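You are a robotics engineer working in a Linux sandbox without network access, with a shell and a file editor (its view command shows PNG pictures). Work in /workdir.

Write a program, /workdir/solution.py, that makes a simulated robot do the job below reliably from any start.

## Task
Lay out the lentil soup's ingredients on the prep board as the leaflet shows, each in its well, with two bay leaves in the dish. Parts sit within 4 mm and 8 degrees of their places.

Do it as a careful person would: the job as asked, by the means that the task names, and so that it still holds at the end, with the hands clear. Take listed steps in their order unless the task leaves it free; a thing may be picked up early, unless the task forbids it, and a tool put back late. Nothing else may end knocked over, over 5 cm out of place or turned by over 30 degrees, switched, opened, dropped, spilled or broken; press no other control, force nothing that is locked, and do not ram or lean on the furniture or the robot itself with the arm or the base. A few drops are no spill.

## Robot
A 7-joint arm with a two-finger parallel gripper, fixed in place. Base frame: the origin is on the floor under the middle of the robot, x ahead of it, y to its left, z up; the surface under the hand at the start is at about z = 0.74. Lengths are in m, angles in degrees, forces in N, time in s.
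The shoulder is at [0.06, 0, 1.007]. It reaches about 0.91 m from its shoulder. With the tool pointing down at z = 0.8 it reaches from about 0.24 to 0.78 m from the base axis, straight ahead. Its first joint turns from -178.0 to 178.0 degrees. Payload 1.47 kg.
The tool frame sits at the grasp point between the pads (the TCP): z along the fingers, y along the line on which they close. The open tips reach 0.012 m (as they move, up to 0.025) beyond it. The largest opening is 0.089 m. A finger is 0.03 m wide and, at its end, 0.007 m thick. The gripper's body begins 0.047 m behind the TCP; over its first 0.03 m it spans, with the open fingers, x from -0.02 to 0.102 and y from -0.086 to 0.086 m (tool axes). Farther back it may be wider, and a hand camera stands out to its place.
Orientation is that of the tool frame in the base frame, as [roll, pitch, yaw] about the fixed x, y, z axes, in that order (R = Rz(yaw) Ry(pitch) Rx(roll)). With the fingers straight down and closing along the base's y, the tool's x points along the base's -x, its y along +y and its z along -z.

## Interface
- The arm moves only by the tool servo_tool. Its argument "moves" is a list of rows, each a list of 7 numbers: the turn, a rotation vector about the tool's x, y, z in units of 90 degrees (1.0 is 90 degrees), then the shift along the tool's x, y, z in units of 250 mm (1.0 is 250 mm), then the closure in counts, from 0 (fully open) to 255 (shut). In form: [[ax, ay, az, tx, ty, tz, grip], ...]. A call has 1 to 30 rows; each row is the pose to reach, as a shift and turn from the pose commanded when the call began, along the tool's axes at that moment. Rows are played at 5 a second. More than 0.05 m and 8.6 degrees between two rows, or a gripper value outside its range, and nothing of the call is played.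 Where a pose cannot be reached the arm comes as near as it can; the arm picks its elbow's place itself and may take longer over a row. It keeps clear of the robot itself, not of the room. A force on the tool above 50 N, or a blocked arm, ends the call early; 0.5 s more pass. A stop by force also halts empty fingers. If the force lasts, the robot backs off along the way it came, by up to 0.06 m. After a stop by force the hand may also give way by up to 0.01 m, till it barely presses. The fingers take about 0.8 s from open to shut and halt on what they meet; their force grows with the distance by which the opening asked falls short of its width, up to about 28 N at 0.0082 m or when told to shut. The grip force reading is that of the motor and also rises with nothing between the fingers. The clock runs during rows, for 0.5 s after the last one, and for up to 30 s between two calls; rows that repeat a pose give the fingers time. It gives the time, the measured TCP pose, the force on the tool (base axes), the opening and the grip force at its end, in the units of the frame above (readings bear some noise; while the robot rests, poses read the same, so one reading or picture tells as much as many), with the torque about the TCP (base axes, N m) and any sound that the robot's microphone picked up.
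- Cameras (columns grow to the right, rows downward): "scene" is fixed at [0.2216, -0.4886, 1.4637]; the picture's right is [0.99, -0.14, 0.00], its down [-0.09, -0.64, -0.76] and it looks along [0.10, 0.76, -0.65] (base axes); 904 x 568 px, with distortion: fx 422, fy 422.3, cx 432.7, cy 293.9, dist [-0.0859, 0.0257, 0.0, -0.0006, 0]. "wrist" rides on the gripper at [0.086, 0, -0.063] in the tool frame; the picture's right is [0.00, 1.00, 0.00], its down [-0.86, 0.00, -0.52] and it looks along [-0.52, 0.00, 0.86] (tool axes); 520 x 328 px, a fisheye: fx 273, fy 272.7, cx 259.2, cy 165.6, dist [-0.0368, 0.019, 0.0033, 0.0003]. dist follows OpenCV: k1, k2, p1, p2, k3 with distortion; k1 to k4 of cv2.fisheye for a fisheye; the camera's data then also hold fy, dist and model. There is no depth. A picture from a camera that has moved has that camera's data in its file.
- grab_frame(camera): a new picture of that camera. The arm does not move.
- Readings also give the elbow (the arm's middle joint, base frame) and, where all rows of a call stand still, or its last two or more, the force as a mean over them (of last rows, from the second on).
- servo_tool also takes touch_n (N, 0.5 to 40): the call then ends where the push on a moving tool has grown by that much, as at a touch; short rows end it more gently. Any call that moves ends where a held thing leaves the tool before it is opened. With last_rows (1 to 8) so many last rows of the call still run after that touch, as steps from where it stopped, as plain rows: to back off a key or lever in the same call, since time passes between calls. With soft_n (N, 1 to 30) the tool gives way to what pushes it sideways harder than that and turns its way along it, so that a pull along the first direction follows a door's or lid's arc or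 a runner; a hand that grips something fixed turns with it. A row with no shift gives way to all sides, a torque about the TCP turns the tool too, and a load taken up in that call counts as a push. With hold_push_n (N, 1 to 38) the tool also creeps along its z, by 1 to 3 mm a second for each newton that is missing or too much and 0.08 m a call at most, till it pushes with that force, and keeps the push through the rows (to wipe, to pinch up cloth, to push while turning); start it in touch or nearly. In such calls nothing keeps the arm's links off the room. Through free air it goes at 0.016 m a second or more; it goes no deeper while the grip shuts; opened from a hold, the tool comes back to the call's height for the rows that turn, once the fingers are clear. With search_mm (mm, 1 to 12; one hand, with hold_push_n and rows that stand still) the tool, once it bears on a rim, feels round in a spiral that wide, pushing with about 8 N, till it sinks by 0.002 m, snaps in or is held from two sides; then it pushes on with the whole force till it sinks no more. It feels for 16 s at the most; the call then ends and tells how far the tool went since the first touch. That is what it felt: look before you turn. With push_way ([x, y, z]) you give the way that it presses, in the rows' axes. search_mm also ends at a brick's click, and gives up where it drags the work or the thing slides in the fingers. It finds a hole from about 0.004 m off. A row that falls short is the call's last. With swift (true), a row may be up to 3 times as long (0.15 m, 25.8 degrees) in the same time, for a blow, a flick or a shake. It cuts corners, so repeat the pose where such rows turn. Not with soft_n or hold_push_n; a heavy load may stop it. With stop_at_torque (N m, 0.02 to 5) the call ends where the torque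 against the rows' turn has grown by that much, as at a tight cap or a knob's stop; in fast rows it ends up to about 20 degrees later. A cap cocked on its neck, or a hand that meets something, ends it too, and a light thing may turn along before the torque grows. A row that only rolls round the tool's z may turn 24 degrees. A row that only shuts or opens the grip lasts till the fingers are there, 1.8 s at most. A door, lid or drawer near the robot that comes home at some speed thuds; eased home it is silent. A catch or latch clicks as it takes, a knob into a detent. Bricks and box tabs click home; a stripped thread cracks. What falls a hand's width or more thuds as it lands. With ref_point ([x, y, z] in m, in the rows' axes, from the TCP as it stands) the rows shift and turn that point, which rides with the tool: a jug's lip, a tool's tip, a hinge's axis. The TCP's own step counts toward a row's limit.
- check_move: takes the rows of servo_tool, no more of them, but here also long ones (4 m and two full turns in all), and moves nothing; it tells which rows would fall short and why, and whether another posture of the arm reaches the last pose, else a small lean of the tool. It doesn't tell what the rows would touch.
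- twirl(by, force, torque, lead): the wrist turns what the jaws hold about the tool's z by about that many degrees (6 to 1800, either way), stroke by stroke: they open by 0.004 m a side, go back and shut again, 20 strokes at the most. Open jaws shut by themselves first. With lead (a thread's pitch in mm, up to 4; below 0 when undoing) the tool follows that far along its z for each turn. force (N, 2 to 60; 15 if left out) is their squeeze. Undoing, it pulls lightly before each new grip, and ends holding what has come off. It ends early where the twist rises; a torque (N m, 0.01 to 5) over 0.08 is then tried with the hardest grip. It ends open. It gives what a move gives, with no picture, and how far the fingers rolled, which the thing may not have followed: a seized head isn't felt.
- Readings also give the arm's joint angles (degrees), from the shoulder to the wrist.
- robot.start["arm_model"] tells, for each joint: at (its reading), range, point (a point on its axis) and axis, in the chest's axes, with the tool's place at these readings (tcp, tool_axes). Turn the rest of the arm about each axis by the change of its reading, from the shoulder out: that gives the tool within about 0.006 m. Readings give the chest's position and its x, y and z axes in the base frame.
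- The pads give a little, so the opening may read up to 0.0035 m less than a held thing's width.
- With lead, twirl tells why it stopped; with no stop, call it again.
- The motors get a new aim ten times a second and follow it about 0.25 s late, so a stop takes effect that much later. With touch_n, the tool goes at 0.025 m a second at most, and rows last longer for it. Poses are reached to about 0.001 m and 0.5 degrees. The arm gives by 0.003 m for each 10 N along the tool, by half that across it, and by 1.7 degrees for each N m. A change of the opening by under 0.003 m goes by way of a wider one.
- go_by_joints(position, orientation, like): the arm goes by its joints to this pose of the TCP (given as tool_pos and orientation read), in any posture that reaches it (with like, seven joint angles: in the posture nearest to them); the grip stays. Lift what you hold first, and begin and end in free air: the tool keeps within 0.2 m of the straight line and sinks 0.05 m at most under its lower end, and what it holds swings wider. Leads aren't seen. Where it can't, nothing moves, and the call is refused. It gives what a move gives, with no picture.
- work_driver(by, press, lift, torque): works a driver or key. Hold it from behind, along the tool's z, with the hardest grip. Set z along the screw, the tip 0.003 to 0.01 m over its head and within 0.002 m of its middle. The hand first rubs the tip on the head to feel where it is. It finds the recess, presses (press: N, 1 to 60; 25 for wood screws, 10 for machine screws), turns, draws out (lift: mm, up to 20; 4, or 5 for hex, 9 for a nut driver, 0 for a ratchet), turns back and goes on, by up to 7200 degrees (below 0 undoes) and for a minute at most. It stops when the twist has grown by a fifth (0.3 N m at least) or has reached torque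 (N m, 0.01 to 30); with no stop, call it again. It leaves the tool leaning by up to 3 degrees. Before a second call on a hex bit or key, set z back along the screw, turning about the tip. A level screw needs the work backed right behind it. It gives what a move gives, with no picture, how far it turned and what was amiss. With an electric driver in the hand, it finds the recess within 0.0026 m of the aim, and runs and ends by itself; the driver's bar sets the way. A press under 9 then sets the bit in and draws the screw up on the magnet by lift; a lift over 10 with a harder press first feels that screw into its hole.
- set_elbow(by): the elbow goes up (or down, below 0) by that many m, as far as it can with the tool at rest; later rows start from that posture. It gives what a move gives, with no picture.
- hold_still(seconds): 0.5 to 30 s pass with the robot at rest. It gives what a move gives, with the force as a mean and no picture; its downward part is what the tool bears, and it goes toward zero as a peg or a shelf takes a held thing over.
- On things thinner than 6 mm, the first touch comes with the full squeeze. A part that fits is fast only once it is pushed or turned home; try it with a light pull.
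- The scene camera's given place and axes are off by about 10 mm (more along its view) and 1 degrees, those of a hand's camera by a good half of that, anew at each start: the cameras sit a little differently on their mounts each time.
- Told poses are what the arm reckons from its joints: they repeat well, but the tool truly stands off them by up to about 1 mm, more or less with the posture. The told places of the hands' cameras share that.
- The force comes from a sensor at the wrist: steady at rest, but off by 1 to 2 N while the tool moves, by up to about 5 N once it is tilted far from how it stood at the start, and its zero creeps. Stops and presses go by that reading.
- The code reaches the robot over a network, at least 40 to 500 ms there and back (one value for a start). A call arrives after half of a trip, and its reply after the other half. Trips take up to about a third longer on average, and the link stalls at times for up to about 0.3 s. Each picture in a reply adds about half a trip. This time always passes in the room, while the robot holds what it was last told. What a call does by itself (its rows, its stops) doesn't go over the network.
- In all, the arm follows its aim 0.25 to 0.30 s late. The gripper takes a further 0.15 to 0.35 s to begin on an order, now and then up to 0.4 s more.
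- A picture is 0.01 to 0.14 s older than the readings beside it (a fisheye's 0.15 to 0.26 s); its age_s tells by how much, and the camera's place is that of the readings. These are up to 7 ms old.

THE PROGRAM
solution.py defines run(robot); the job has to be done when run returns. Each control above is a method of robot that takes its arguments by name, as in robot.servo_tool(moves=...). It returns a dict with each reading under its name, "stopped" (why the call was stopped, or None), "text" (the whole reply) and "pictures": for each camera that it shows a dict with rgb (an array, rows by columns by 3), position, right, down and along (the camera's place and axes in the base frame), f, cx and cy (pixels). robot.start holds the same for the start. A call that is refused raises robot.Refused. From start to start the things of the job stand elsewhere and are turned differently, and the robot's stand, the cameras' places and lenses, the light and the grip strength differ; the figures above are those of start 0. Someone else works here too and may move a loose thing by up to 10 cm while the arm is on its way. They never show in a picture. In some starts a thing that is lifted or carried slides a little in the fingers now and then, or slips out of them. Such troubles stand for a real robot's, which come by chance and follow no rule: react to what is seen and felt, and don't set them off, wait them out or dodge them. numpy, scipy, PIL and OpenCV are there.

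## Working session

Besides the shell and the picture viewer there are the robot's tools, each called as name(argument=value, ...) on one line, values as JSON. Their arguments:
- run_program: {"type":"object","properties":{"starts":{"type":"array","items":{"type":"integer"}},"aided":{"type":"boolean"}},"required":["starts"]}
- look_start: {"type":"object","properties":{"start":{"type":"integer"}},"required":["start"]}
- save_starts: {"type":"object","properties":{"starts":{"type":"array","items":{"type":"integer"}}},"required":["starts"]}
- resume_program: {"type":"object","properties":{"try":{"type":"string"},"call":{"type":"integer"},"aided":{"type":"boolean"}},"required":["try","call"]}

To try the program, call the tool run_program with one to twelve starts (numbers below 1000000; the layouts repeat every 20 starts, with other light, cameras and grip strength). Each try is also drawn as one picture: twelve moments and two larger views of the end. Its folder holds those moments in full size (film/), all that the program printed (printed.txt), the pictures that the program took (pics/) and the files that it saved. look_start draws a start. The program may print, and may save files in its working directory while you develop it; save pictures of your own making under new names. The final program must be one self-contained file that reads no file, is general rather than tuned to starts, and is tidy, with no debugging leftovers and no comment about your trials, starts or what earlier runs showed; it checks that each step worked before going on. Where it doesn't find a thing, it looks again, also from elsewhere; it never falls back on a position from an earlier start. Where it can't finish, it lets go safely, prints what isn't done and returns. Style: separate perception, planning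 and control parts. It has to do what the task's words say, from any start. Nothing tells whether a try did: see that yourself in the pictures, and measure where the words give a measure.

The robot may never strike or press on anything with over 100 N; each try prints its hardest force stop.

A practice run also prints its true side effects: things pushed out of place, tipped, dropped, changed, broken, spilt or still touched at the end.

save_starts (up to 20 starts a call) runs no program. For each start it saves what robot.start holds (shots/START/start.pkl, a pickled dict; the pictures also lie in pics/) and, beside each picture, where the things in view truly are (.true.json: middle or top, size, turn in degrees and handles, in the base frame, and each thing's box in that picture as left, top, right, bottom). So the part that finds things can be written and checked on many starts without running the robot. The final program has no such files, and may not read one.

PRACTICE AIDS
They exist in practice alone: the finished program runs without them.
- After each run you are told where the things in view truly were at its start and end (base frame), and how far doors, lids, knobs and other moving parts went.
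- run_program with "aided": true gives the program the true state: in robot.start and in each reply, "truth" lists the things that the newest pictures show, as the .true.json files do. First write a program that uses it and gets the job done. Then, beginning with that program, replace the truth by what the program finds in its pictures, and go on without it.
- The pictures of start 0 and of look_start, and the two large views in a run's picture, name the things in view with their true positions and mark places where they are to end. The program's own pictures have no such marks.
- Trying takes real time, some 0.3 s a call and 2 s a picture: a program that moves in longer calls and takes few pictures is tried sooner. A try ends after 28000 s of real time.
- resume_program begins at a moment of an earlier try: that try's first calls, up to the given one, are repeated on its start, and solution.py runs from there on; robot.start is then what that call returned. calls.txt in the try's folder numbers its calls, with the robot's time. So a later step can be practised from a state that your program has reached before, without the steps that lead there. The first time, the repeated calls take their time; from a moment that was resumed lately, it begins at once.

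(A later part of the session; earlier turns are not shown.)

```bash
cd /workdir/dev; sed -i "s/elif ' grip ' in l and cur and float(l.split()\[2\])in(0,47.2,46.2,38.5,35.2,25.2): n\[cur\]+=1/elif 'sits False' in l and cur: n[cur]+=1/; s/regrips/misses/" summ.py; python3 summ.py 024 520 2>&1 | sed 's/set_down dropped on purpose/DROP/g; s/carry dropped on purpose/DROP/g; s/approach there is no way to hold it/noway/g'
```

```text
024_start52 1022.6 worst 1.3 2 [] | misses {'sausage': 2} | jar:DROP; oregano:DROP; first potato:DROP; sausage:DROP
024_start53 847.9 worst 273.0 48 ['tomato 70.9mm y0 t48', 'onion 273.0mm y0 t0'] | misses {'tomato': 3, 'onion': 2, 'second potato': 2} | jar:DROP; tomato:DROP; tomato:NO PLAN x8; tomato:noway x4; onion:NO PLAN x8; onion:noway x4; second potato:approach it isn't where it was; second potato:DROP; dish:DROP
024_start54 1069.2 worst 1.9 3 [] | misses {'tomato': 2, 'first leaf': 5, 'second leaf': 2} | coriander:DROP; coriander:carry  7: the held thing left the tool; tomato:DROP; tomato:take the grip is wrong; second potato:NO PLAN x2; squash:DROP; first leaf:DROP; first leaf:take the grip is wrong x2
024_start55 1057.7 worst 20.4 3 ['second leaf 20.4mm y-1 t3'] | misses {'second leaf': 4} | cumin:DROP; onion:DROP; squash:DROP; second leaf:DROP; second leaf:NO PLAN x8; second leaf:noway x4
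024_start56 1428.9 worst 3.1 172 ['first leaf 3.1mm y0 t3', 'second leaf 0.5mm y-2 t175'] | misses {'first potato': 2, 'sausage': 3, 'first leaf': 3, 'second leaf': 15} | oregano:DROP; first potato:DROP; first potato:NO PLAN x4; first potato:noway; sausage:DROP; second leaf:DROP; second leaf:take the grip is wrong x8; second leaf:carry  3: the held thing left the tool x2; second leaf:aim it has slipped out; second leaf:carry  4: the held thing left the tool x2
024_start57 1040.8 worst 2.3 3 [] | misses {} | jar:DROP; oregano:DROP; second potato:DROP; dish:DROP
024_start58 982.6 worst 296.2 85 ['second potato 70.8mm y-2 t5', 'sausage 296.2mm y85 t0', 'first leaf 3.2mm y-3 t3', 'second leaf 2.9mm y2 t3'] | misses {'second potato': 3, 'sausage': 2, 'first leaf': 7} | coriander:DROP; tomato:DROP; second potato:DROP; second potato:NO PLAN x8; second potato:noway x4; sausage:NO PLAN x8; sausage:noway x4; first leaf:DROP; first leaf:take the grip is wrong x4; first leaf:carry  3: the held thing left the tool
024_start59 1238.1 worst 3.5 49 ['onion 3.5mm y0 t49'] | misses {'squash': 4, 'first leaf': 2} | cumin:DROP; onion:DROP; onion:find there is no place to look from x15; squash:DROP; squash:carry  4: the force on the tool changed by a; squash:carry  7: the force on the tool changed by a; squash:carry  5: the held thing left the tool; first leaf:DROP; onion:NO PLAN x2; onion:noway
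024_start60 1222.2 worst 335.9 102 ['onion 3.2mm y0 t0', 'first potato 266.3mm y102 t8', 'second potato 335.9mm y102 t8', 'second leaf 14.8mm y72 t7'] | misses {'first potato': 3, 'second potato': 2, 'squash': 2, 'sausage': 2, 'first leaf': 2} | cumin:DROP; first potato:DROP; first potato:NO PLAN x8; first potato:noway x4; second potato:NO PLAN x8; second potato:noway x4; squash:approach it isn't where it was; sausage:DROP; second leaf:DROP; second leaf:find it isn't found x4
024_start61 1216.2 worst 1.9 2 [] | misses {'first potato': 4} | jar:DROP; oregano:DROP; first potato:DROP; first potato:NO PLAN x4; first potato:take it isn't between the fingers x3; dish:DROP
```

```bash
cd /workdir/dev && ls -la && wc -l p*.py && cat build.py && cat dev_tail.py
```

```text
total 2776
drwxr-xr-x 5 agent agent    4096 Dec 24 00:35 .
drwxr-xr-x 9 agent agent    4096 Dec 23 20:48 ..
-rw-r--r-- 1 agent agent   11149 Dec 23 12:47 a1.py
-rw-r--r-- 1 agent agent    4298 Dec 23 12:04 base.py
-rw-r--r-- 1 agent agent     306 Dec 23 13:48 build.py
-rw-r--r-- 1 agent agent     452 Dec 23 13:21 cal005.pkl
-rw-r--r-- 1 agent agent    2952 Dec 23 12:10 cal1.py
-rw-r--r-- 1 agent agent     504 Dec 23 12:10 cal16.npy
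-rw-r--r-- 1 agent agent    6347 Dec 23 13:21 cals.pkl
-rw-r--r-- 1 agent agent    2067 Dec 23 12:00 cam.py
-rw-r--r-- 1 agent agent    1963 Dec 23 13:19 col.py
-rw-r--r-- 1 agent agent     741 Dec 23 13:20 col2.py
-rw-r--r-- 1 agent agent    1825 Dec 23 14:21 col3.py
-rw-r--r-- 1 agent agent 2402411 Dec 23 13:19 cols.pkl
-rw-r--r-- 1 agent agent    7415 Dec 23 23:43 dev_tail.py
-rw-r--r-- 1 agent agent    1196 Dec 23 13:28 dots.py
-rw-r--r-- 1 agent agent     879 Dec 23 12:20 ds.py
-rw-r--r-- 1 agent agent     854 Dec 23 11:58 e1.py
-rw-r--r-- 1 agent agent     941 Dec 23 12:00 e2.py
-rw-r--r-- 1 agent agent    1631 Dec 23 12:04 e3.py
-rw-r--r-- 1 agent agent     864 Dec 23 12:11 e4.py
-rw-r--r-- 1 agent agent    2532 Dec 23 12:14 e5.py
-rw-r--r-- 1 agent agent     696 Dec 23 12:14 exp.py
-rw-r--r-- 1 agent agent     933 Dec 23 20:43 ih.py
-rw-r--r-- 1 agent agent     386 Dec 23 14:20 l3.py
-rw-r--r-- 1 agent agent     476 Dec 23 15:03 l4.py
-rw-r--r-- 1 agent agent    3517 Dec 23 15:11 lib.py
-rw-r--r-- 1 agent agent     345 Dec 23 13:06 look1.py
-rw-r--r-- 1 agent agent     559 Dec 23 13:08 look2.py
drwxr-xr-x 2 agent agent    4096 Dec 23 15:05 old1
drwxr-xr-x 2 agent agent    4096 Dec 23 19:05 old2
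drwxr-xr-x 2 agent agent    4096 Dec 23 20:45 old3
-rw-r--r-- 1 agent agent    3933 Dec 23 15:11 p0_geom.py
-rw-r--r-- 1 agent agent    3171 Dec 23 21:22 p1_models.py
-rw-r--r-- 1 agent agent    8024 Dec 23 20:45 p1_shapes.py
-rw-r--r-- 1 agent agent   11004 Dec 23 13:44 p2_fit.bak
-rw-r--r-- 1 agent agent   11510 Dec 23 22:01 p2_fit.py
-rw-r--r-- 1 agent agent    4107 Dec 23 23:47 p2_marks.py
-rw-r--r-- 1 agent agent   16190 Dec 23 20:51 p2_scene.py
-rw-r--r-- 1 agent agent    5965 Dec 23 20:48 p2_view.py
-rw-r--r-- 1 agent agent   11806 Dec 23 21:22 p3_moves.py
-rw-r--r-- 1 agent agent    4815 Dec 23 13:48 p3_plan.py
-rw-r--r-- 1 agent agent   19690 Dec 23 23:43 p4_control.py
-rw-r--r-- 1 agent agent     676 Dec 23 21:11 resume.py
-rw-r--r-- 1 agent agent     754 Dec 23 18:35 s14.py
-rw-r--r-- 1 agent agent     409 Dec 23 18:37 s14b.py
-rw-r--r-- 1 agent agent    3612 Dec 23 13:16 shp.py
-rw-r--r-- 1 agent agent    1473 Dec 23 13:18 shp2.py
-rw-r--r-- 1 agent agent     439 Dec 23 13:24 shp3.py
-rw-r--r-- 1 agent agent     880 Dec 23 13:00 slides.py
-rw-r--r-- 1 agent agent     143 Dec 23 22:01 sub.py
-rw-r--r-- 1 agent agent    1696 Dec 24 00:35 summ.py
-rw-r--r-- 1 agent agent     564 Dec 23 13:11 t1.py
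-rw-r--r-- 1 agent agent     825 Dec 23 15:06 t10.py
-rw-r--r-- 1 agent agent     816 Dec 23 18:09 t11.py
-rw-r--r-- 1 agent agent     639 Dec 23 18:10 t12.py
-rw-r--r-- 1 agent agent    1189 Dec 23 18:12 t13.py
-rw-r--r-- 1 agent agent     737 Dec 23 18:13 t14.py
-rw-r--r-- 1 agent agent     930 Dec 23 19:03 t15.py
-rw-r--r-- 1 agent agent     405 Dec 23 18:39 t16.py
-rw-r--r-- 1 agent agent     987 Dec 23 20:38 t17.py
-rw-r--r-- 1 agent agent     849 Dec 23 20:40 t18.py
-rw-r--r-- 1 agent agent    1107 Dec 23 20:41 t19.py
-rw-r--r-- 1 agent agent    1204 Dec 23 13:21 t2.py
-rw-r--r-- 1 agent agent    1096 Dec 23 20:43 t20.py
-rw-r--r-- 1 agent agent     832 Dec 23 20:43 t21.py
-rw-r--r-- 1 agent agent    1267 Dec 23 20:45 t22.py
-rw-r--r-- 1 agent agent     881 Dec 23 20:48 t23.py
-rw-r--r-- 1 agent agent     822 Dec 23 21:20 t24.py
-rw-r--r-- 1 agent agent     551 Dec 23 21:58 t25.py
-rw-r--r-- 1 agent agent     281 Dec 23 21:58 t26.py
-rw-r--r-- 1 agent agent    1394 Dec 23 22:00 t27.py
-rw-r--r-- 1 agent agent     641 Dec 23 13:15 t3.py
-rw-r--r-- 1 agent agent    1411 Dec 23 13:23 t4.py
-rw-r--r-- 1 agent agent    2062 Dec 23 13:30 t5.py
-rw-r--r-- 1 agent agent     690 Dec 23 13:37 t6.py
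-rw-r--r-- 1 agent agent    1955 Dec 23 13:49 t7.py
-rw-r--r-- 1 agent agent     812 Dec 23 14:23 t8.py
-rw-r--r-- 1 agent agent    1222 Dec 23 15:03 t9.py
-rw-r--r-- 1 agent agent    3003 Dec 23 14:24 x1.py
-rw-r--r-- 1 agent agent    1876 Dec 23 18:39 x2.py
-rw-r--r-- 1 agent agent    2085 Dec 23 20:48 x3.py
-rw-r--r-- 1 agent agent    1760 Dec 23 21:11 x4.py
-rw-r--r-- 1 agent agent    1315 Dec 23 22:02 x5.py
-rw-r--r-- 1 agent agent     720 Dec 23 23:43 x6.py
-rw-r--r-- 1 agent agent     967 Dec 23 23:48 x7.py
  121 p0_geom.py
   70 p1_models.py
  157 p1_shapes.py
  215 p2_fit.py
   80 p2_marks.py
  294 p2_scene.py
  120 p2_view.py
  186 p3_moves.py
   95 p3_plan.py
  413 p4_control.py
 1751 total
import sys
parts=['p0_geom.py','p1_models.py','p1_shapes.py','p2_view.py','p2_fit.py','p2_marks.py','p2_scene.py','p3_plan.py','p3_moves.py','p4_control.py']
s=''.join(open('/workdir/dev/'+p).read() for p in parts+sys.argv[1:])
open('/workdir/solution.py','w').write(s); print(len(s.splitlines()),'lines')


# ---- development logging ----
import pickle, traceback, time
LOG = open('log.txt', 'w'); PICS = []; DEV = {'job': None, 'truth': {}, 'tag': '', 'cur': None}
KINDS_T = {'lentil jar':'jar','salad tomato':'tomato','pearl onion':'onion','baby potato':'potato','squash quarter':'squash','sausage link':'sausage','herb dish':'dish','fresh bay leaf':'leaf','cumin tin':'cumin','coriander tin':'coriander','oregano tin':'oregano','paprika tin':'paprika'}
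def log(*a):
    j = DEV['job']; print('%6.1f' % (j.arm.reading['clock'] if j else 0), *a, file=LOG, flush=True)
def rel(P):
    Q = inverse(DEV['job'].scene.board) @ P
    return '(%.1f %.1f %.1f y%.0f t%.0f)' % (*Q[:3, 3] * 1000, bearing(Q[:3, 0]), angle_between(Q[:3, 2], EZ))
def true_of(thing, near):
    ts = [t for t in DEV['truth'] if KINDS_T.get(t['name']) == thing.kind]
    if not ts: return ''
    t = min(ts, key=lambda t: np.linalg.norm(near - t['centre'])); B = DEV['job'].scene.board
    c = np.array(t['centre']) - EZ * .0045 * (thing.kind == 'onion')
    return 'TRUE(%.1f %.1f %.1f y%.0f t%.0f)' % (*apply(inverse(B), c) * 1000, wrap(t['yaw'] - bearing(B[:3, 0])), t['tilt'])
def patch(cls, name, after=None, before=None):
    f = getattr(cls, name)
    def g(self, *a, **k):
        if before: before(self, *a, **k)
        old = DEV['tag']
        if cls is Job and name != 'look': DEV['tag'] = name
        try: r = f(self, *a, **k)
        except Trouble as t:
            if not getattr(t, 'seen', 0): t.seen = 1; log('TROUBLE in', name, t)
            raise
        finally: DEV['tag'] = old
        if after: after(self, r, *a, **k)
        return r
    setattr(cls, name, g)
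def _picture(self, camera):
    f = self.robot.grab_frame(camera=camera); DEV['truth'] = f.get('truth') or []
    j = DEV['job']; p = f['pictures'][camera]
    if camera == 'wrist':
        PICS.append(dict(tag=DEV['tag'], pic={**p, 'rgb': cv2.imencode('.png', p['rgb'])[1]}, tool=self.tool, width=self.width, truth=DEV['truth'], cur=DEV['cur'], clock=self.reading['clock'],
                         places={t.name: t.place for t in j.scene.things}, load=j.load and j.load.grip, joints=self.reading['joint angles']))
        if self.reading['clock'] > DEV.get('cap', 1700): raise RuntimeError('practice time cap')
    return p
Arm.picture = _picture
def _play(self, r, tools, *a, **k):
    o = self.reading
    if r and ('as was asked' not in r or k.get('touch_n') != 3) or o.get('heard'): log('    stop:', r and r[:70], o.get('heard'), k, 'F', o['wrist_force'])
    if 'search_mm' in k: log('    search:', o['text'][-300:].replace('\n', ' | '))
patch(Arm, 'play', _play)
patch(Arm, 'feel', lambda s, r, *a: log('    feel short %.1f' % (r * 1000), 'F', s.reading['wrist_force'], 'w', s.width))
patch(Arm, 'go_exactly', lambda s, r, T: gap(s.tool, T)[0] > .0007 and log('    residual', gap(s.tool, T)))
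patch(Arm, 'grip', lambda s, r, w: log('    grip %.1f -> %.1f' % (w * 1000, s.width * 1000), s.reading['grip_force'], 'N'))
_examine = Scene.examine
def examine(s, thing, views, needed=LIKELY):
    got = []
    ff, fr = s.fit_freely, s.fit_at_rest
    s.fit_freely = lambda *a: (got.append(ff(*a)), got[-1])[1]
    s.fit_at_rest = lambda *a: (got.append(fr(*a)), got[-1])[1]
    r = _examine(s, thing, views, needed); del s.fit_freely, s.fit_at_rest
    log('    examine #%d' % (len(PICS) - 1), thing.name, [round(float(f.quality), 2) for f in got], rel(thing.place) if r else 'NO ' + rel(best_fit(got).place), true_of(thing, thing.middle))
    return r
Scene.examine = examine
_follow = Scene.follow
def follow(s, thing, view):
    got = []; fr = s.fit_at_rest
    s.fit_at_rest = lambda *a: (got.append(fr(*a)), got[-1])[1]
    r = _follow(s, thing, view); del s.fit_at_rest
    log('    follow #%d' % (len(PICS) - 1), thing.name, '%.2f' % got[0].quality, rel(thing.place) if r else 'NO ' + rel(got[0].place), true_of(thing, thing.middle))
    return r
Scene.follow = follow
patch(Scene, 'search', lambda s, r, thing, views: log('    search #%d' % (len(PICS) - 1), thing.name, [round(float(f.quality), 2) for f in r[:3]], rel(r[0].place) if r else '', true_of(thing, r[0].place[:3, 3]) if r else ''))
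patch(Scene, 'search_rack', lambda s, r, thing, views: log('    rack #%d' % (len(PICS) - 1), thing.name, rel(thing.place) + true_of(thing, thing.middle) if r else 'NO'))
def _inhand(s, r, thing, view, tool, grip):
    d = r.place @ inverse(grip)
    log('    inhand #%d q%.2f' % (len(PICS) - 1, r.quality), np.round((r.place[:3, 3] - grip[:3, 3]) * 1000, 1), np.round(turn_vector(d[:3, :3])), rel(tool @ r.place), true_of(thing, tool[:3, 3]))
patch(Scene, 'in_hand', _inhand)
patch(Scene, 'calibrate', lambda s, r, v: log('board', np.round(s.board[:3, 3], 4), round(bearing(s.board[:3, 0]), 2), 'cam', np.round(s.camera.error * [1e3, 1e3, 1e3, 1, 1, 1], 2), s.camera.grey, r))
patch(Scene, 'board_in', lambda s, r, v: np.linalg.norm(r[:3, 3] - s.board[:3, 3]) > .0006 and log('    local board', rel(r)))
patch(Scene, 'gone', lambda s, r, *a: r and log('    GONE', [t.name for t in r]))
def _move(s, r, thing, tool, room):
    if r is None: return log('    NO PLAN')
    drop = s.scene.board @ r.target @ inverse(r.grip); tip = apply(inverse(r.grip), EZ * tip_reach(r.hold.width * MM))
    log('    plan lean %.0f/%.0f roll %.0f/%.0f tip %.1f spare %.3f' % (angle_between(r.pick[:3, 2], -EZ), angle_between(drop[:3, 2], -EZ), wrist_roll(r.pick), wrist_roll(drop), (tip[2] - thing.shape.low[2]) * 1000, s.reach.spare(r.pick)), 'target', rel(s.scene.board @ r.target))
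patch(Planner, 'move', _move)
def _start(s, thing): DEV['cur'] = thing.name; log('==', thing.name)
patch(Job, 'lay_out', lambda s, r, thing: log('  done' if r is None else '  FAILED ' + r), _start)
patch(Job, 'sits', lambda s, r, thing, views: log('    sits', r, np.round(np.multiply(s.scene.misfit(thing, s.scene.board), (1000, 1, 1)), 1)))
for _n in ('find', 'survey', 'approach', 'take', 'aim', 'set_down', 'let_go', 'find_leaves', 'find_board', 'carry', 'slide'): patch(Job, _n)
_init = Job.__init__
def _jinit(self, robot): _init(self, robot); DEV['job'] = self
Job.__init__ = _jinit
_run = run
def run(robot):
    try: globals().get('experiment', _run)(robot)
    except Exception: log(traceback.format_exc()); print(traceback.format_exc()[-600:])
    j = DEV['job']
    for t in DEV['truth']:
        if t['name'] in KINDS_T: log('END', t['name'], np.round(apply(inverse(j.scene.board), t['centre']) * 1000, 1), round(wrap(t['yaw'] - bearing(j.scene.board[:3, 0]))), t['tilt'])
    pickle.dump(dict(pics=PICS, board=j.scene.board, error=j.scene.camera.error, grey=j.scene.camera.grey), open('log.pkl', 'wb'))

def _go(self, *stations, **k):
    try: return _go0(self, *stations, **k)
    except Trouble as t:
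        if 'fell short' in str(t): log('    SHORT', np.round(stations[-1][:3, 3], 3), np.round(turn_vector(stations[-1][:3, :3] @ FINGERS_DOWN)), 'gap', np.round(gap(self.tool, stations[-1]), 3), self.reading['joint angles'], self.reading['text'][:300].replace('\n', ' | '))
        raise
_go0 = Arm.go; Arm.go = _go
patch(Scene, 'move_board', before=lambda s, b: log('    BOARD MOVED', rel(b)))
patch(Scene, 'measure_roll', lambda s, r, thing, views: log('    roll', thing.roll, rel(thing.place), true_of(thing, thing.middle)))
patch(Arm, 'swing', lambda s, r, *a: log('    swung', s.reading['joint angles']), lambda s, *a: log('    SWING from', s.reading['joint angles']))
```

```bash
cd /workdir/dev && cat p3_plan.py p3_moves.py
```

```text
# =============================================================================
# Planning: what the hand can reach, what it would touch, and how to hold a thing.
# =============================================================================

FULL_OPENING = 0.0888
CAMERA_PLACE, CAMERA_SLANT = np.array([0.086, 0, -0.063]), 31.0


def tip_reach(opening):
    """How far the fingertips stand beyond the TCP; the fingers swing on links of 55 mm."""
    return np.sqrt(0.055 ** 2 - (opening / 2 - 0.009) ** 2) - 0.030


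def hand_boxes(opening):
    """The hand as boxes (low corner, high corner) in the tool frame; the fingers come first."""
    tip, pad = tip_reach(opening), opening / 2
    boxes = []
    for half_width, thickness, near, far in ((0.015, 0.0075, 0.0, 0.018), (0.015, 0.014, 0.018, 0.038),
                                             (0.017, 0.026, 0.038, 0.052), (0.017, 0.036, 0.052, 0.070)):
        boxes.append(((-half_width, pad, tip - far), (half_width, pad + thickness, tip - near)))
        boxes.append(((-half_width, -pad - thickness, tip - far), (half_width, -pad, tip - near)))
    knuckle = min(pad + 0.049, 0.087)
    boxes += [((-0.008, -knuckle, -0.100), (0.008, knuckle, tip - 0.062)),
              ((-0.024, -0.054, -0.090), (0.024, 0.054, -0.047)),
              ((-0.042, -0.054, -0.290), (0.042, 0.054, -0.090)),
              ((-0.058, -0.020, -0.140), (-0.020, 0.020, -0.078)),
              ((0.068, -0.020, -0.095), (0.112, 0.020, -0.052))]
    return np.array(boxes)


@functools.lru_cache(maxsize=None)
def hand_points(opening):
    """Points on the edges and faces of the hand."""
    points = []
    for low, high in hand_boxes(opening):
        spacing = 0.008 if high[2] > 0.01 else 0.018 if high[2] > -0.085 else 0.05
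        axes = [np.linspace(a, b, int(np.ceil((b - a) / spacing)) + 1) for a, b in zip(low, high)]
        grid = np.stack(np.meshgrid(*axes), -1).reshape(-1, 3)
        points.append(grid[np.any((grid == low) | (grid == high), axis=1)])
    return np.vstack(points)


class Reach:
    """The arm's reach, from the model of its joints."""

    def __init__(self, start):
        model = start["arm_model"]
        axes, origin = np.array(start["chest axes"]).T, np.array(start["chest position"])
        self.at, self.limits = np.array(model["at"]), np.array(model["range"])
        self.points = np.array(model["point"]) @ axes.T + origin
        self.axes = unit(np.array(model["axis"]) @ axes.T)
        self.tool = tool_pose(start)
        self.shoulder, elbow, wrist = self.points[[1, 3, 5]]
        self.length = np.linalg.norm(elbow - self.shoulder) + np.linalg.norm(wrist - elbow)
        offset = apply(inverse(self.tool), wrist)
        self.behind, self.aside = -offset[2], np.hypot(*offset[:2])

    def spare(self, tools):
        """By how much the arm could still stretch at these tool poses."""
        z = tools[..., :3, 2]
        arm = tools[..., :3, 3] - self.behind * z - self.shoulder
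        along = np.sum(arm * z, -1)
        across = np.sqrt(np.maximum(np.sum(arm * arm, -1) - along ** 2, 0))
        return self.length - np.hypot(along, across - self.aside)

    def strain(self, tools):
        """A cost that grows near the limits of the arm and is infinite beyond them."""
        spare, roll = self.spare(tools), np.abs(wrist_roll(tools))
        lean = angle_between(tools[..., :3, 2], -EZ)
        cost = np.maximum(0.035 - spare, 0) / 0.015 + np.maximum(roll - 115, 0) / 20 + (lean / 25) ** 2
        return np.where((spare > 0.008) & (roll < 158) & (lean < 62), cost, np.inf)

    def posture(self, tool):
        """Joint angles for a tool pose, with the elbow up and over the line to the tool."""
        joints = np.array([bearing(tool[:3, 3]), 10, 0, 100, 0, 70, -wrist_roll(tool)], float)
        for _ in range(60):
            chain, points, axes = np.eye(4), [], []
            for point, axis, angle in zip(self.points, self.axes, joints - self.at):
                points.append(apply(chain, point))
                axes.append(chain[:3, :3] @ axis)
                rotation = turn(axis * angle)
                chain = chain @ pose(point - rotation @ point, rotation)
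            now = chain @ self.tool
            error = np.r_[tool[:3, 3] - now[:3, 3], 0.3 * np.radians(turn_vector(tool[:3, :3] @ now[:3, :3].T))]
            jacobian = np.vstack([np.cross(axes, now[:3, 3] - points).T, 0.3 * np.transpose(axes)])
            jacobian[:, 2] = 0
            step = jacobian.T @ np.linalg.solve(jacobian @ jacobian.T + 1e-4 * np.eye(6), error)
            joints = np.clip(joints + np.clip(np.degrees(step), -20, 20), *self.limits.T)
        return joints


def tool_pose(reading):
    return pose(reading["tool_pos"], Rotation.from_euler("xyz", reading["orientation"], degrees=True).as_matrix())


# How a kind of thing is held (mm): the point to pinch; the bearings along which the fingers may close and
# the leans that they may have about that line; its width there; the opening that squeezes it enough; how much
# wider they open to let go; how far beyond that point the fingertips reach, at most and at least; and how far
# they keep over the ground.
Hold = collections.namedtuple("Hold", "point bearings leans width squeeze room cover least_cover ground_gap")
ALL_ROUND, ANY_LEAN, SOME_LEAN = range(0, 180, 10), range(-56, 57, 8), range(-24, 25, 6)
TIN_HOLD = Hold((0, 0, 5), ALL_ROUND, ANY_LEAN, 40, 0, 10, 9.5, -1, 1.8)
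HOLDS = {
    "jar": Hold((0, 0, 17), ALL_ROUND, ANY_LEAN, 56, 0, 10, 15, 6, 2),
    "coriander": TIN_HOLD,
    "cumin": TIN_HOLD,
    "oregano": TIN_HOLD,
    "tomato": Hold((0, 0, -1), ALL_ROUND, ANY_LEAN, 52, 47.2, 12, 10, 3, 1),
    "onion": Hold((0, 0, 1), ALL_ROUND, ANY_LEAN, 50, 46.2, 10, 10, 3, 1),
    "potato": Hold((0, 0, 0), [90], ANY_LEAN, 43, 38.5, 10, 10, 2, 1),
    "squash": Hold((0, 0, 0), [90], SOME_LEAN, 38, 35.2, 10, 9, 5, -1),
    "sausage": Hold((0, 2.5, 0), [90], SOME_LEAN, 28, 25.2, 2, 4, 1, 0.3),
    "dish": Hold((0, 0, 1.5), range(0, 360, 10), [0], 6, 0, 10, 0, -2, 0.5),
    "leaf": Hold((12, 0, 0), None, range(-16, 17, 8), 2, 0, 6, 0, -1, 1)}
FLAT_LEAF_HOLD = Hold((0, 0, 0), [90], [0], 20.5, 16.5, 4, 0, -2, 0.5)
DISH_WALL = (0.0405, 18.0)  # where the dish is pinched: the wall's radius, and the fingers' slant
APPROACH_ROOMS = (0.020, 0.008)  # how much wider than a thing the fingers come down; the second where it is tight
LEANING_ROOM = 0.010  # and how much wider still round a leaf that leans in its slot
# A leaf from the rack is let go aslant with its stalk down, so that it falls flat on its place; one that was
# picked up flat is let go at the least of these heights at which the fingers are clear of the dish.
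LEAF_RELEASE = pose([-0.0252, 0, 0], turn(EY * -45)) @ pose([0.030, 0, 0])
FLAT_LEAF_HEIGHTS = np.array([0.010, 0.014, 0.018, 0.022, 0.028])

# One move of a thing: the opening and the tool's pose at the pick, the thing's pose in the tool's frame, and its
# target on the board.
Move = collections.namedtuple("Move", "hold opening pick grip target")


def hold_of(thing):
    """How a thing is held as it lies now; a potato that has rolled is pinched along the axis of that roll."""
    hold = HOLDS[thing.kind]
    if thing.kind == "leaf" and not thing.in_rack:
        return FLAT_LEAF_HOLD
    if thing.kind == "potato" and thing.tilt > 15:
        across = bearing(thing.place[2, :3]) + 90
        width = np.ptp(thing.shape.spots @ heading(across)) / MM
        return hold._replace(bearings=across + np.array([-10, 0, 10]), width=width, squeeze=width - 4.5)
    return hold


def grasps(thing, hold, place):
    """The tool's poses, in the thing's frame, at which it can be pinched."""
    tools, down = [], -place[2, :3]
    for across in [EZ] if hold.bearings is None else map(heading, hold.bearings):
        point, along = np.array(hold.point) * MM, unit(down - (down @ across) * across)
        if thing.kind == "dish":
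            slant = turn(np.cross(EZ, across) * DISH_WALL[1])
            point, along, across = point + across * DISH_WALL[0], slant @ -EZ, slant @ across
        for lean, y in itertools.product(hold.leans, (across, -across)):
            z = turn(across * lean) @ along
            tools.append(pose(point + z * (hold.cover * MM - tip_reach(hold.width * MM)), np.c_[np.cross(y, z), y, z]))
    return np.array(tools)


def way_out(tool):
    """The most upward direction in which the fingers can slide off what is between them."""
    return unit(EZ - tool[2, 1] * tool[:3, 1])


def viewing_pose(point, distance, spin, lean, stretch=0):
    """The tool's pose at which the camera looks at a point; the stretch leans the fingers away from the base."""
    rotation = hand_rotation(0, stretch, bearing(point)) @ FINGERS_DOWN @ hand_rotation(spin, lean, spin)
    return pose(point - rotation @ (CAMERA_PLACE + distance * turn(EY * -CAMERA_SLANT) @ EZ), rotation)


class Planner:
    """Chooses grasps, viewpoints and routes."""

    def __init__(self, scene, reach):
        self.scene, self.reach = scene, reach

    @staticmethod
    def crowding(terrain, tools, opening):
        """A cost that grows as the hand comes near to things, and is infinite where it might touch any."""
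        points = carried(tools, hand_points(opening))
        cost = np.where(terrain.headroom(points).min(1) < -1.5 * MM, np.inf, 0)
        for margin, price in ((0.004, np.inf), (0.008, 2.0), (0.014, 0.7)):
            cost += np.where(terrain.headroom(points, margin, False).min(1) < 0.7 * margin, price, 0)
        return cost

    def targets(self, thing):
        """Where a thing may be let go, in the board's frame, with a price for each; the dear ones need a second move."""
        if thing.in_rack:
            return np.array([thing.goal @ LEAF_RELEASE]), np.zeros(1)
        if thing.kind == "leaf":
            return np.array([shifted(thing.goal, EZ * height) for height in FLAT_LEAF_HEIGHTS]), FLAT_LEAF_HEIGHTS / MM
        yaws = np.arange(-180, 180, 10) if WELLS[thing.name][4] else np.zeros(1)
        prices = np.abs(yaws) / 40 if thing.is_round else (yaws != 0) * (8 + np.abs(yaws) / 10)
        targets = [thing.goal @ pose(yaw=yaw) for yaw in yaws]
        for left in (40, 70, 90) if thing.shape.dots and thing.tilt > 60 else ():
            rotation = turn(unit(np.cross(thing.place[:3, 2], EZ)) * (thing.tilt - left)) @ thing.place[:3, :3]
            middle = [*thing.goal[:2, 3], -WELL_DEPTH - np.min(thing.shape.spots @ rotation[2])]
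            targets += [pose(middle, turn(EZ * yaw) @ rotation) for yaw in yaws]
            prices = np.r_[prices, np.full(len(yaws), 30 + left / 3)]
        return np.array(targets), prices

    def move(self, thing, tool, room):
        """The best move of a thing toward its goal, with the hand now at this pose; None if there is none."""
        terrain, hold = self.scene.terrain(thing), hold_of(thing)
        place = min(self.scene.slots(), key=lambda slot: gap(slot, thing.place)[0]) if thing.in_rack else thing.place
        tools, (targets, prices) = grasps(thing, hold, place), self.targets(thing)
        picks, drops = place @ tools, self.scene.board @ targets[:, None] @ tools
        near = np.linalg.norm(tool[:3, 3] - thing.middle) < 0.12
        bounds = (self.reach.strain(picks) + self.reach.strain(picks + np.outer([0, 0, 0.05, 0], [0, 0, 0, 1]))
                  + near * np.linalg.norm(picks[:, :3, :3] - tool[:3, :3], axis=(1, 2)) * 4
                  + self.reach.strain(drops) + prices[:, None])
        width, best, least = hold.width * MM, None, np.inf
        opening = min(width + room + LEANING_ROOM * thing.in_rack, FULL_OPENING)
        tips = np.array(list(itertools.product((-0.015, 0.015), np.outer((-1, 1), (width / 2, width / 2 + 0.007)).ravel(),
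                                               [tip_reach(width)])))
        for batch in np.array_split(np.argsort(bounds, axis=None), bounds.size // 120 + 1):
            target, grasp = np.unravel_index(batch, bounds.shape)
            if bounds[target[0], grasp[0]] >= least:
                break
            ends = picks[grasp], drops[target, grasp]
            back = np.max([(hold.ground_gap * MM - terrain.clear_of_ground(carried(end, tips)).min(1))
                           / np.maximum(-end[:, 2, 2], 0.1) for end in ends] + [np.zeros(len(batch))], axis=0)
            for end in ends:
                end[:, :3, 3] -= end[:, :3, 2] * back[:, None]
            cost = (bounds[target, grasp] + np.where(back > (hold.cover - hold.least_cover) * MM, np.inf, back / 0.003)
                    + self.crowding(terrain, ends[0], opening)
                    + self.crowding(terrain, ends[1], width + min(hold.room * MM, room)))
            index = cost.argmin()
            if cost[index] < least:
                pick = ends[0][index]
                best, least = Move(hold, opening, pick, inverse(pick) @ place, targets[target[index]]), cost[index]
        return best

    def stroke(self, leaf):
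        """The tool's poses at the start and the end of a stroke that slides a leaf to its goal under the shut fingertips."""
        strokes = []
        for spin in (0, 180):
            strokes.append(np.array([pose([*place[:2, 3], leaf.middle[2] + tip_reach(0)], hand_rotation(bearing(place[:3, 0]) + spin))
                                     for place in (leaf.place, self.scene.board @ leaf.goal)]))
        return min(strokes, key=lambda ends: self.reach.strain(ends).sum())

    def hover(self, thing, move):
        """The pose from which the hand looks at a thing before it goes down to it."""
        top = apply(thing.place, thing.shape.corners)[:, 2].max()
        out = way_out(move.pick)
        return shifted(move.pick, out * max(0.05, (top + 0.04 - move.pick[2, 3]) / out[2]))

    def viewpoint(self, point, distance, tool, spins=range(0, 360, 15), leans=(0,), away_from=(), without=None):
        """A pose from which the camera sees a point, from another side than the given directions."""
        terrain = self.scene.terrain(without)
        ways = np.array(list(itertools.product((distance, distance + 0.04), spins, leans, (0, 15, 30))))
        tools = np.array([viewing_pose(point, *way) for way in ways])
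        eyes = carried(tools, CAMERA_PLACE[None])[:, 0]
        cost = (self.reach.strain(tools) + np.abs(wrist_roll(tools) - wrist_roll(tool)) / 150 + ways[:, 3] / 8
                + np.linalg.norm(eyes - point, axis=1) / 0.04 + 3 * terrain.hidden(point + 0.01 * EZ, eyes)
                + sum(np.maximum(45 - angle_between(eyes - point, other), 0) / 8 for other in away_from)
                + np.where(self.scene.terrain().headroom(carried(tools, hand_points(FULL_OPENING)), 0.02).min(1) < 0.02,
                           np.inf, 0))
        return tools[cost.argmin()] if np.isfinite(cost.min()) else None

    def route(self, start, end, opening, load=None):
        """Tool poses from start to end.  An empty hand goes over all things; a load is kept low, and led round them."""
        line = np.concatenate([start[None], path_steps(start, end, 0.015, 7)])
        span, shares = end[:3, 3] - start[:3, 3], np.linspace(0, np.pi, len(line))
        points, bends, margin, floor = hand_points(opening), [(0, 0)], 0.014, -np.inf
        if load:
            points = np.vstack([points, apply(load.grip, load.thing.shape.spots[:200])])
            bends = itertools.product(np.linspace(-0.24, 0.24, 7), (0, -0.08, 0.08))
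            margin = 0.012
        elif np.hypot(*span[:2]) > 0.03:
            floor = self.scene.board[2, 3] + 0.11
        terrain, routes = self.scene.terrain(load and load.thing), []
        for bulge, wiggle in bends:
            tools = line.copy()
            tools[:, :3, 3] += np.outer(bulge * np.sin(shares) + wiggle * np.sin(2 * shares), np.cross(EZ, span))
            along = np.r_[0, np.cumsum(np.linalg.norm(np.diff(tools[:, :2, 3], axis=0), axis=1))]
            needed = np.maximum(tools[:, 2, 3] + margin - terrain.headroom(carried(tools, points), margin).min(1), floor)
            slack = np.maximum(np.abs(along - along[:, None]) - 0.015, 0)
            tools[:, 2, 3] = np.maximum(tools[:, 2, 3], np.max(needed - 0.8 * slack, axis=1))
            stray = box_distance(apply(terrain.into, tools[:, :3, 3]), np.subtract(SLATE_HALF, 0.05))
            cost = (np.mean(tools[:, 2, 3] - line[:, 2, 3]) + 0.01) * (along[-1] + 0.05)
            routes.append((cost + max(stray.max() - max(stray[0], stray[-1], 0), 0)
                           + np.any(self.reach.spare(tools) < 0.004), tools))
        return [*min(routes, key=lambda route: route[0])[1], end]
```

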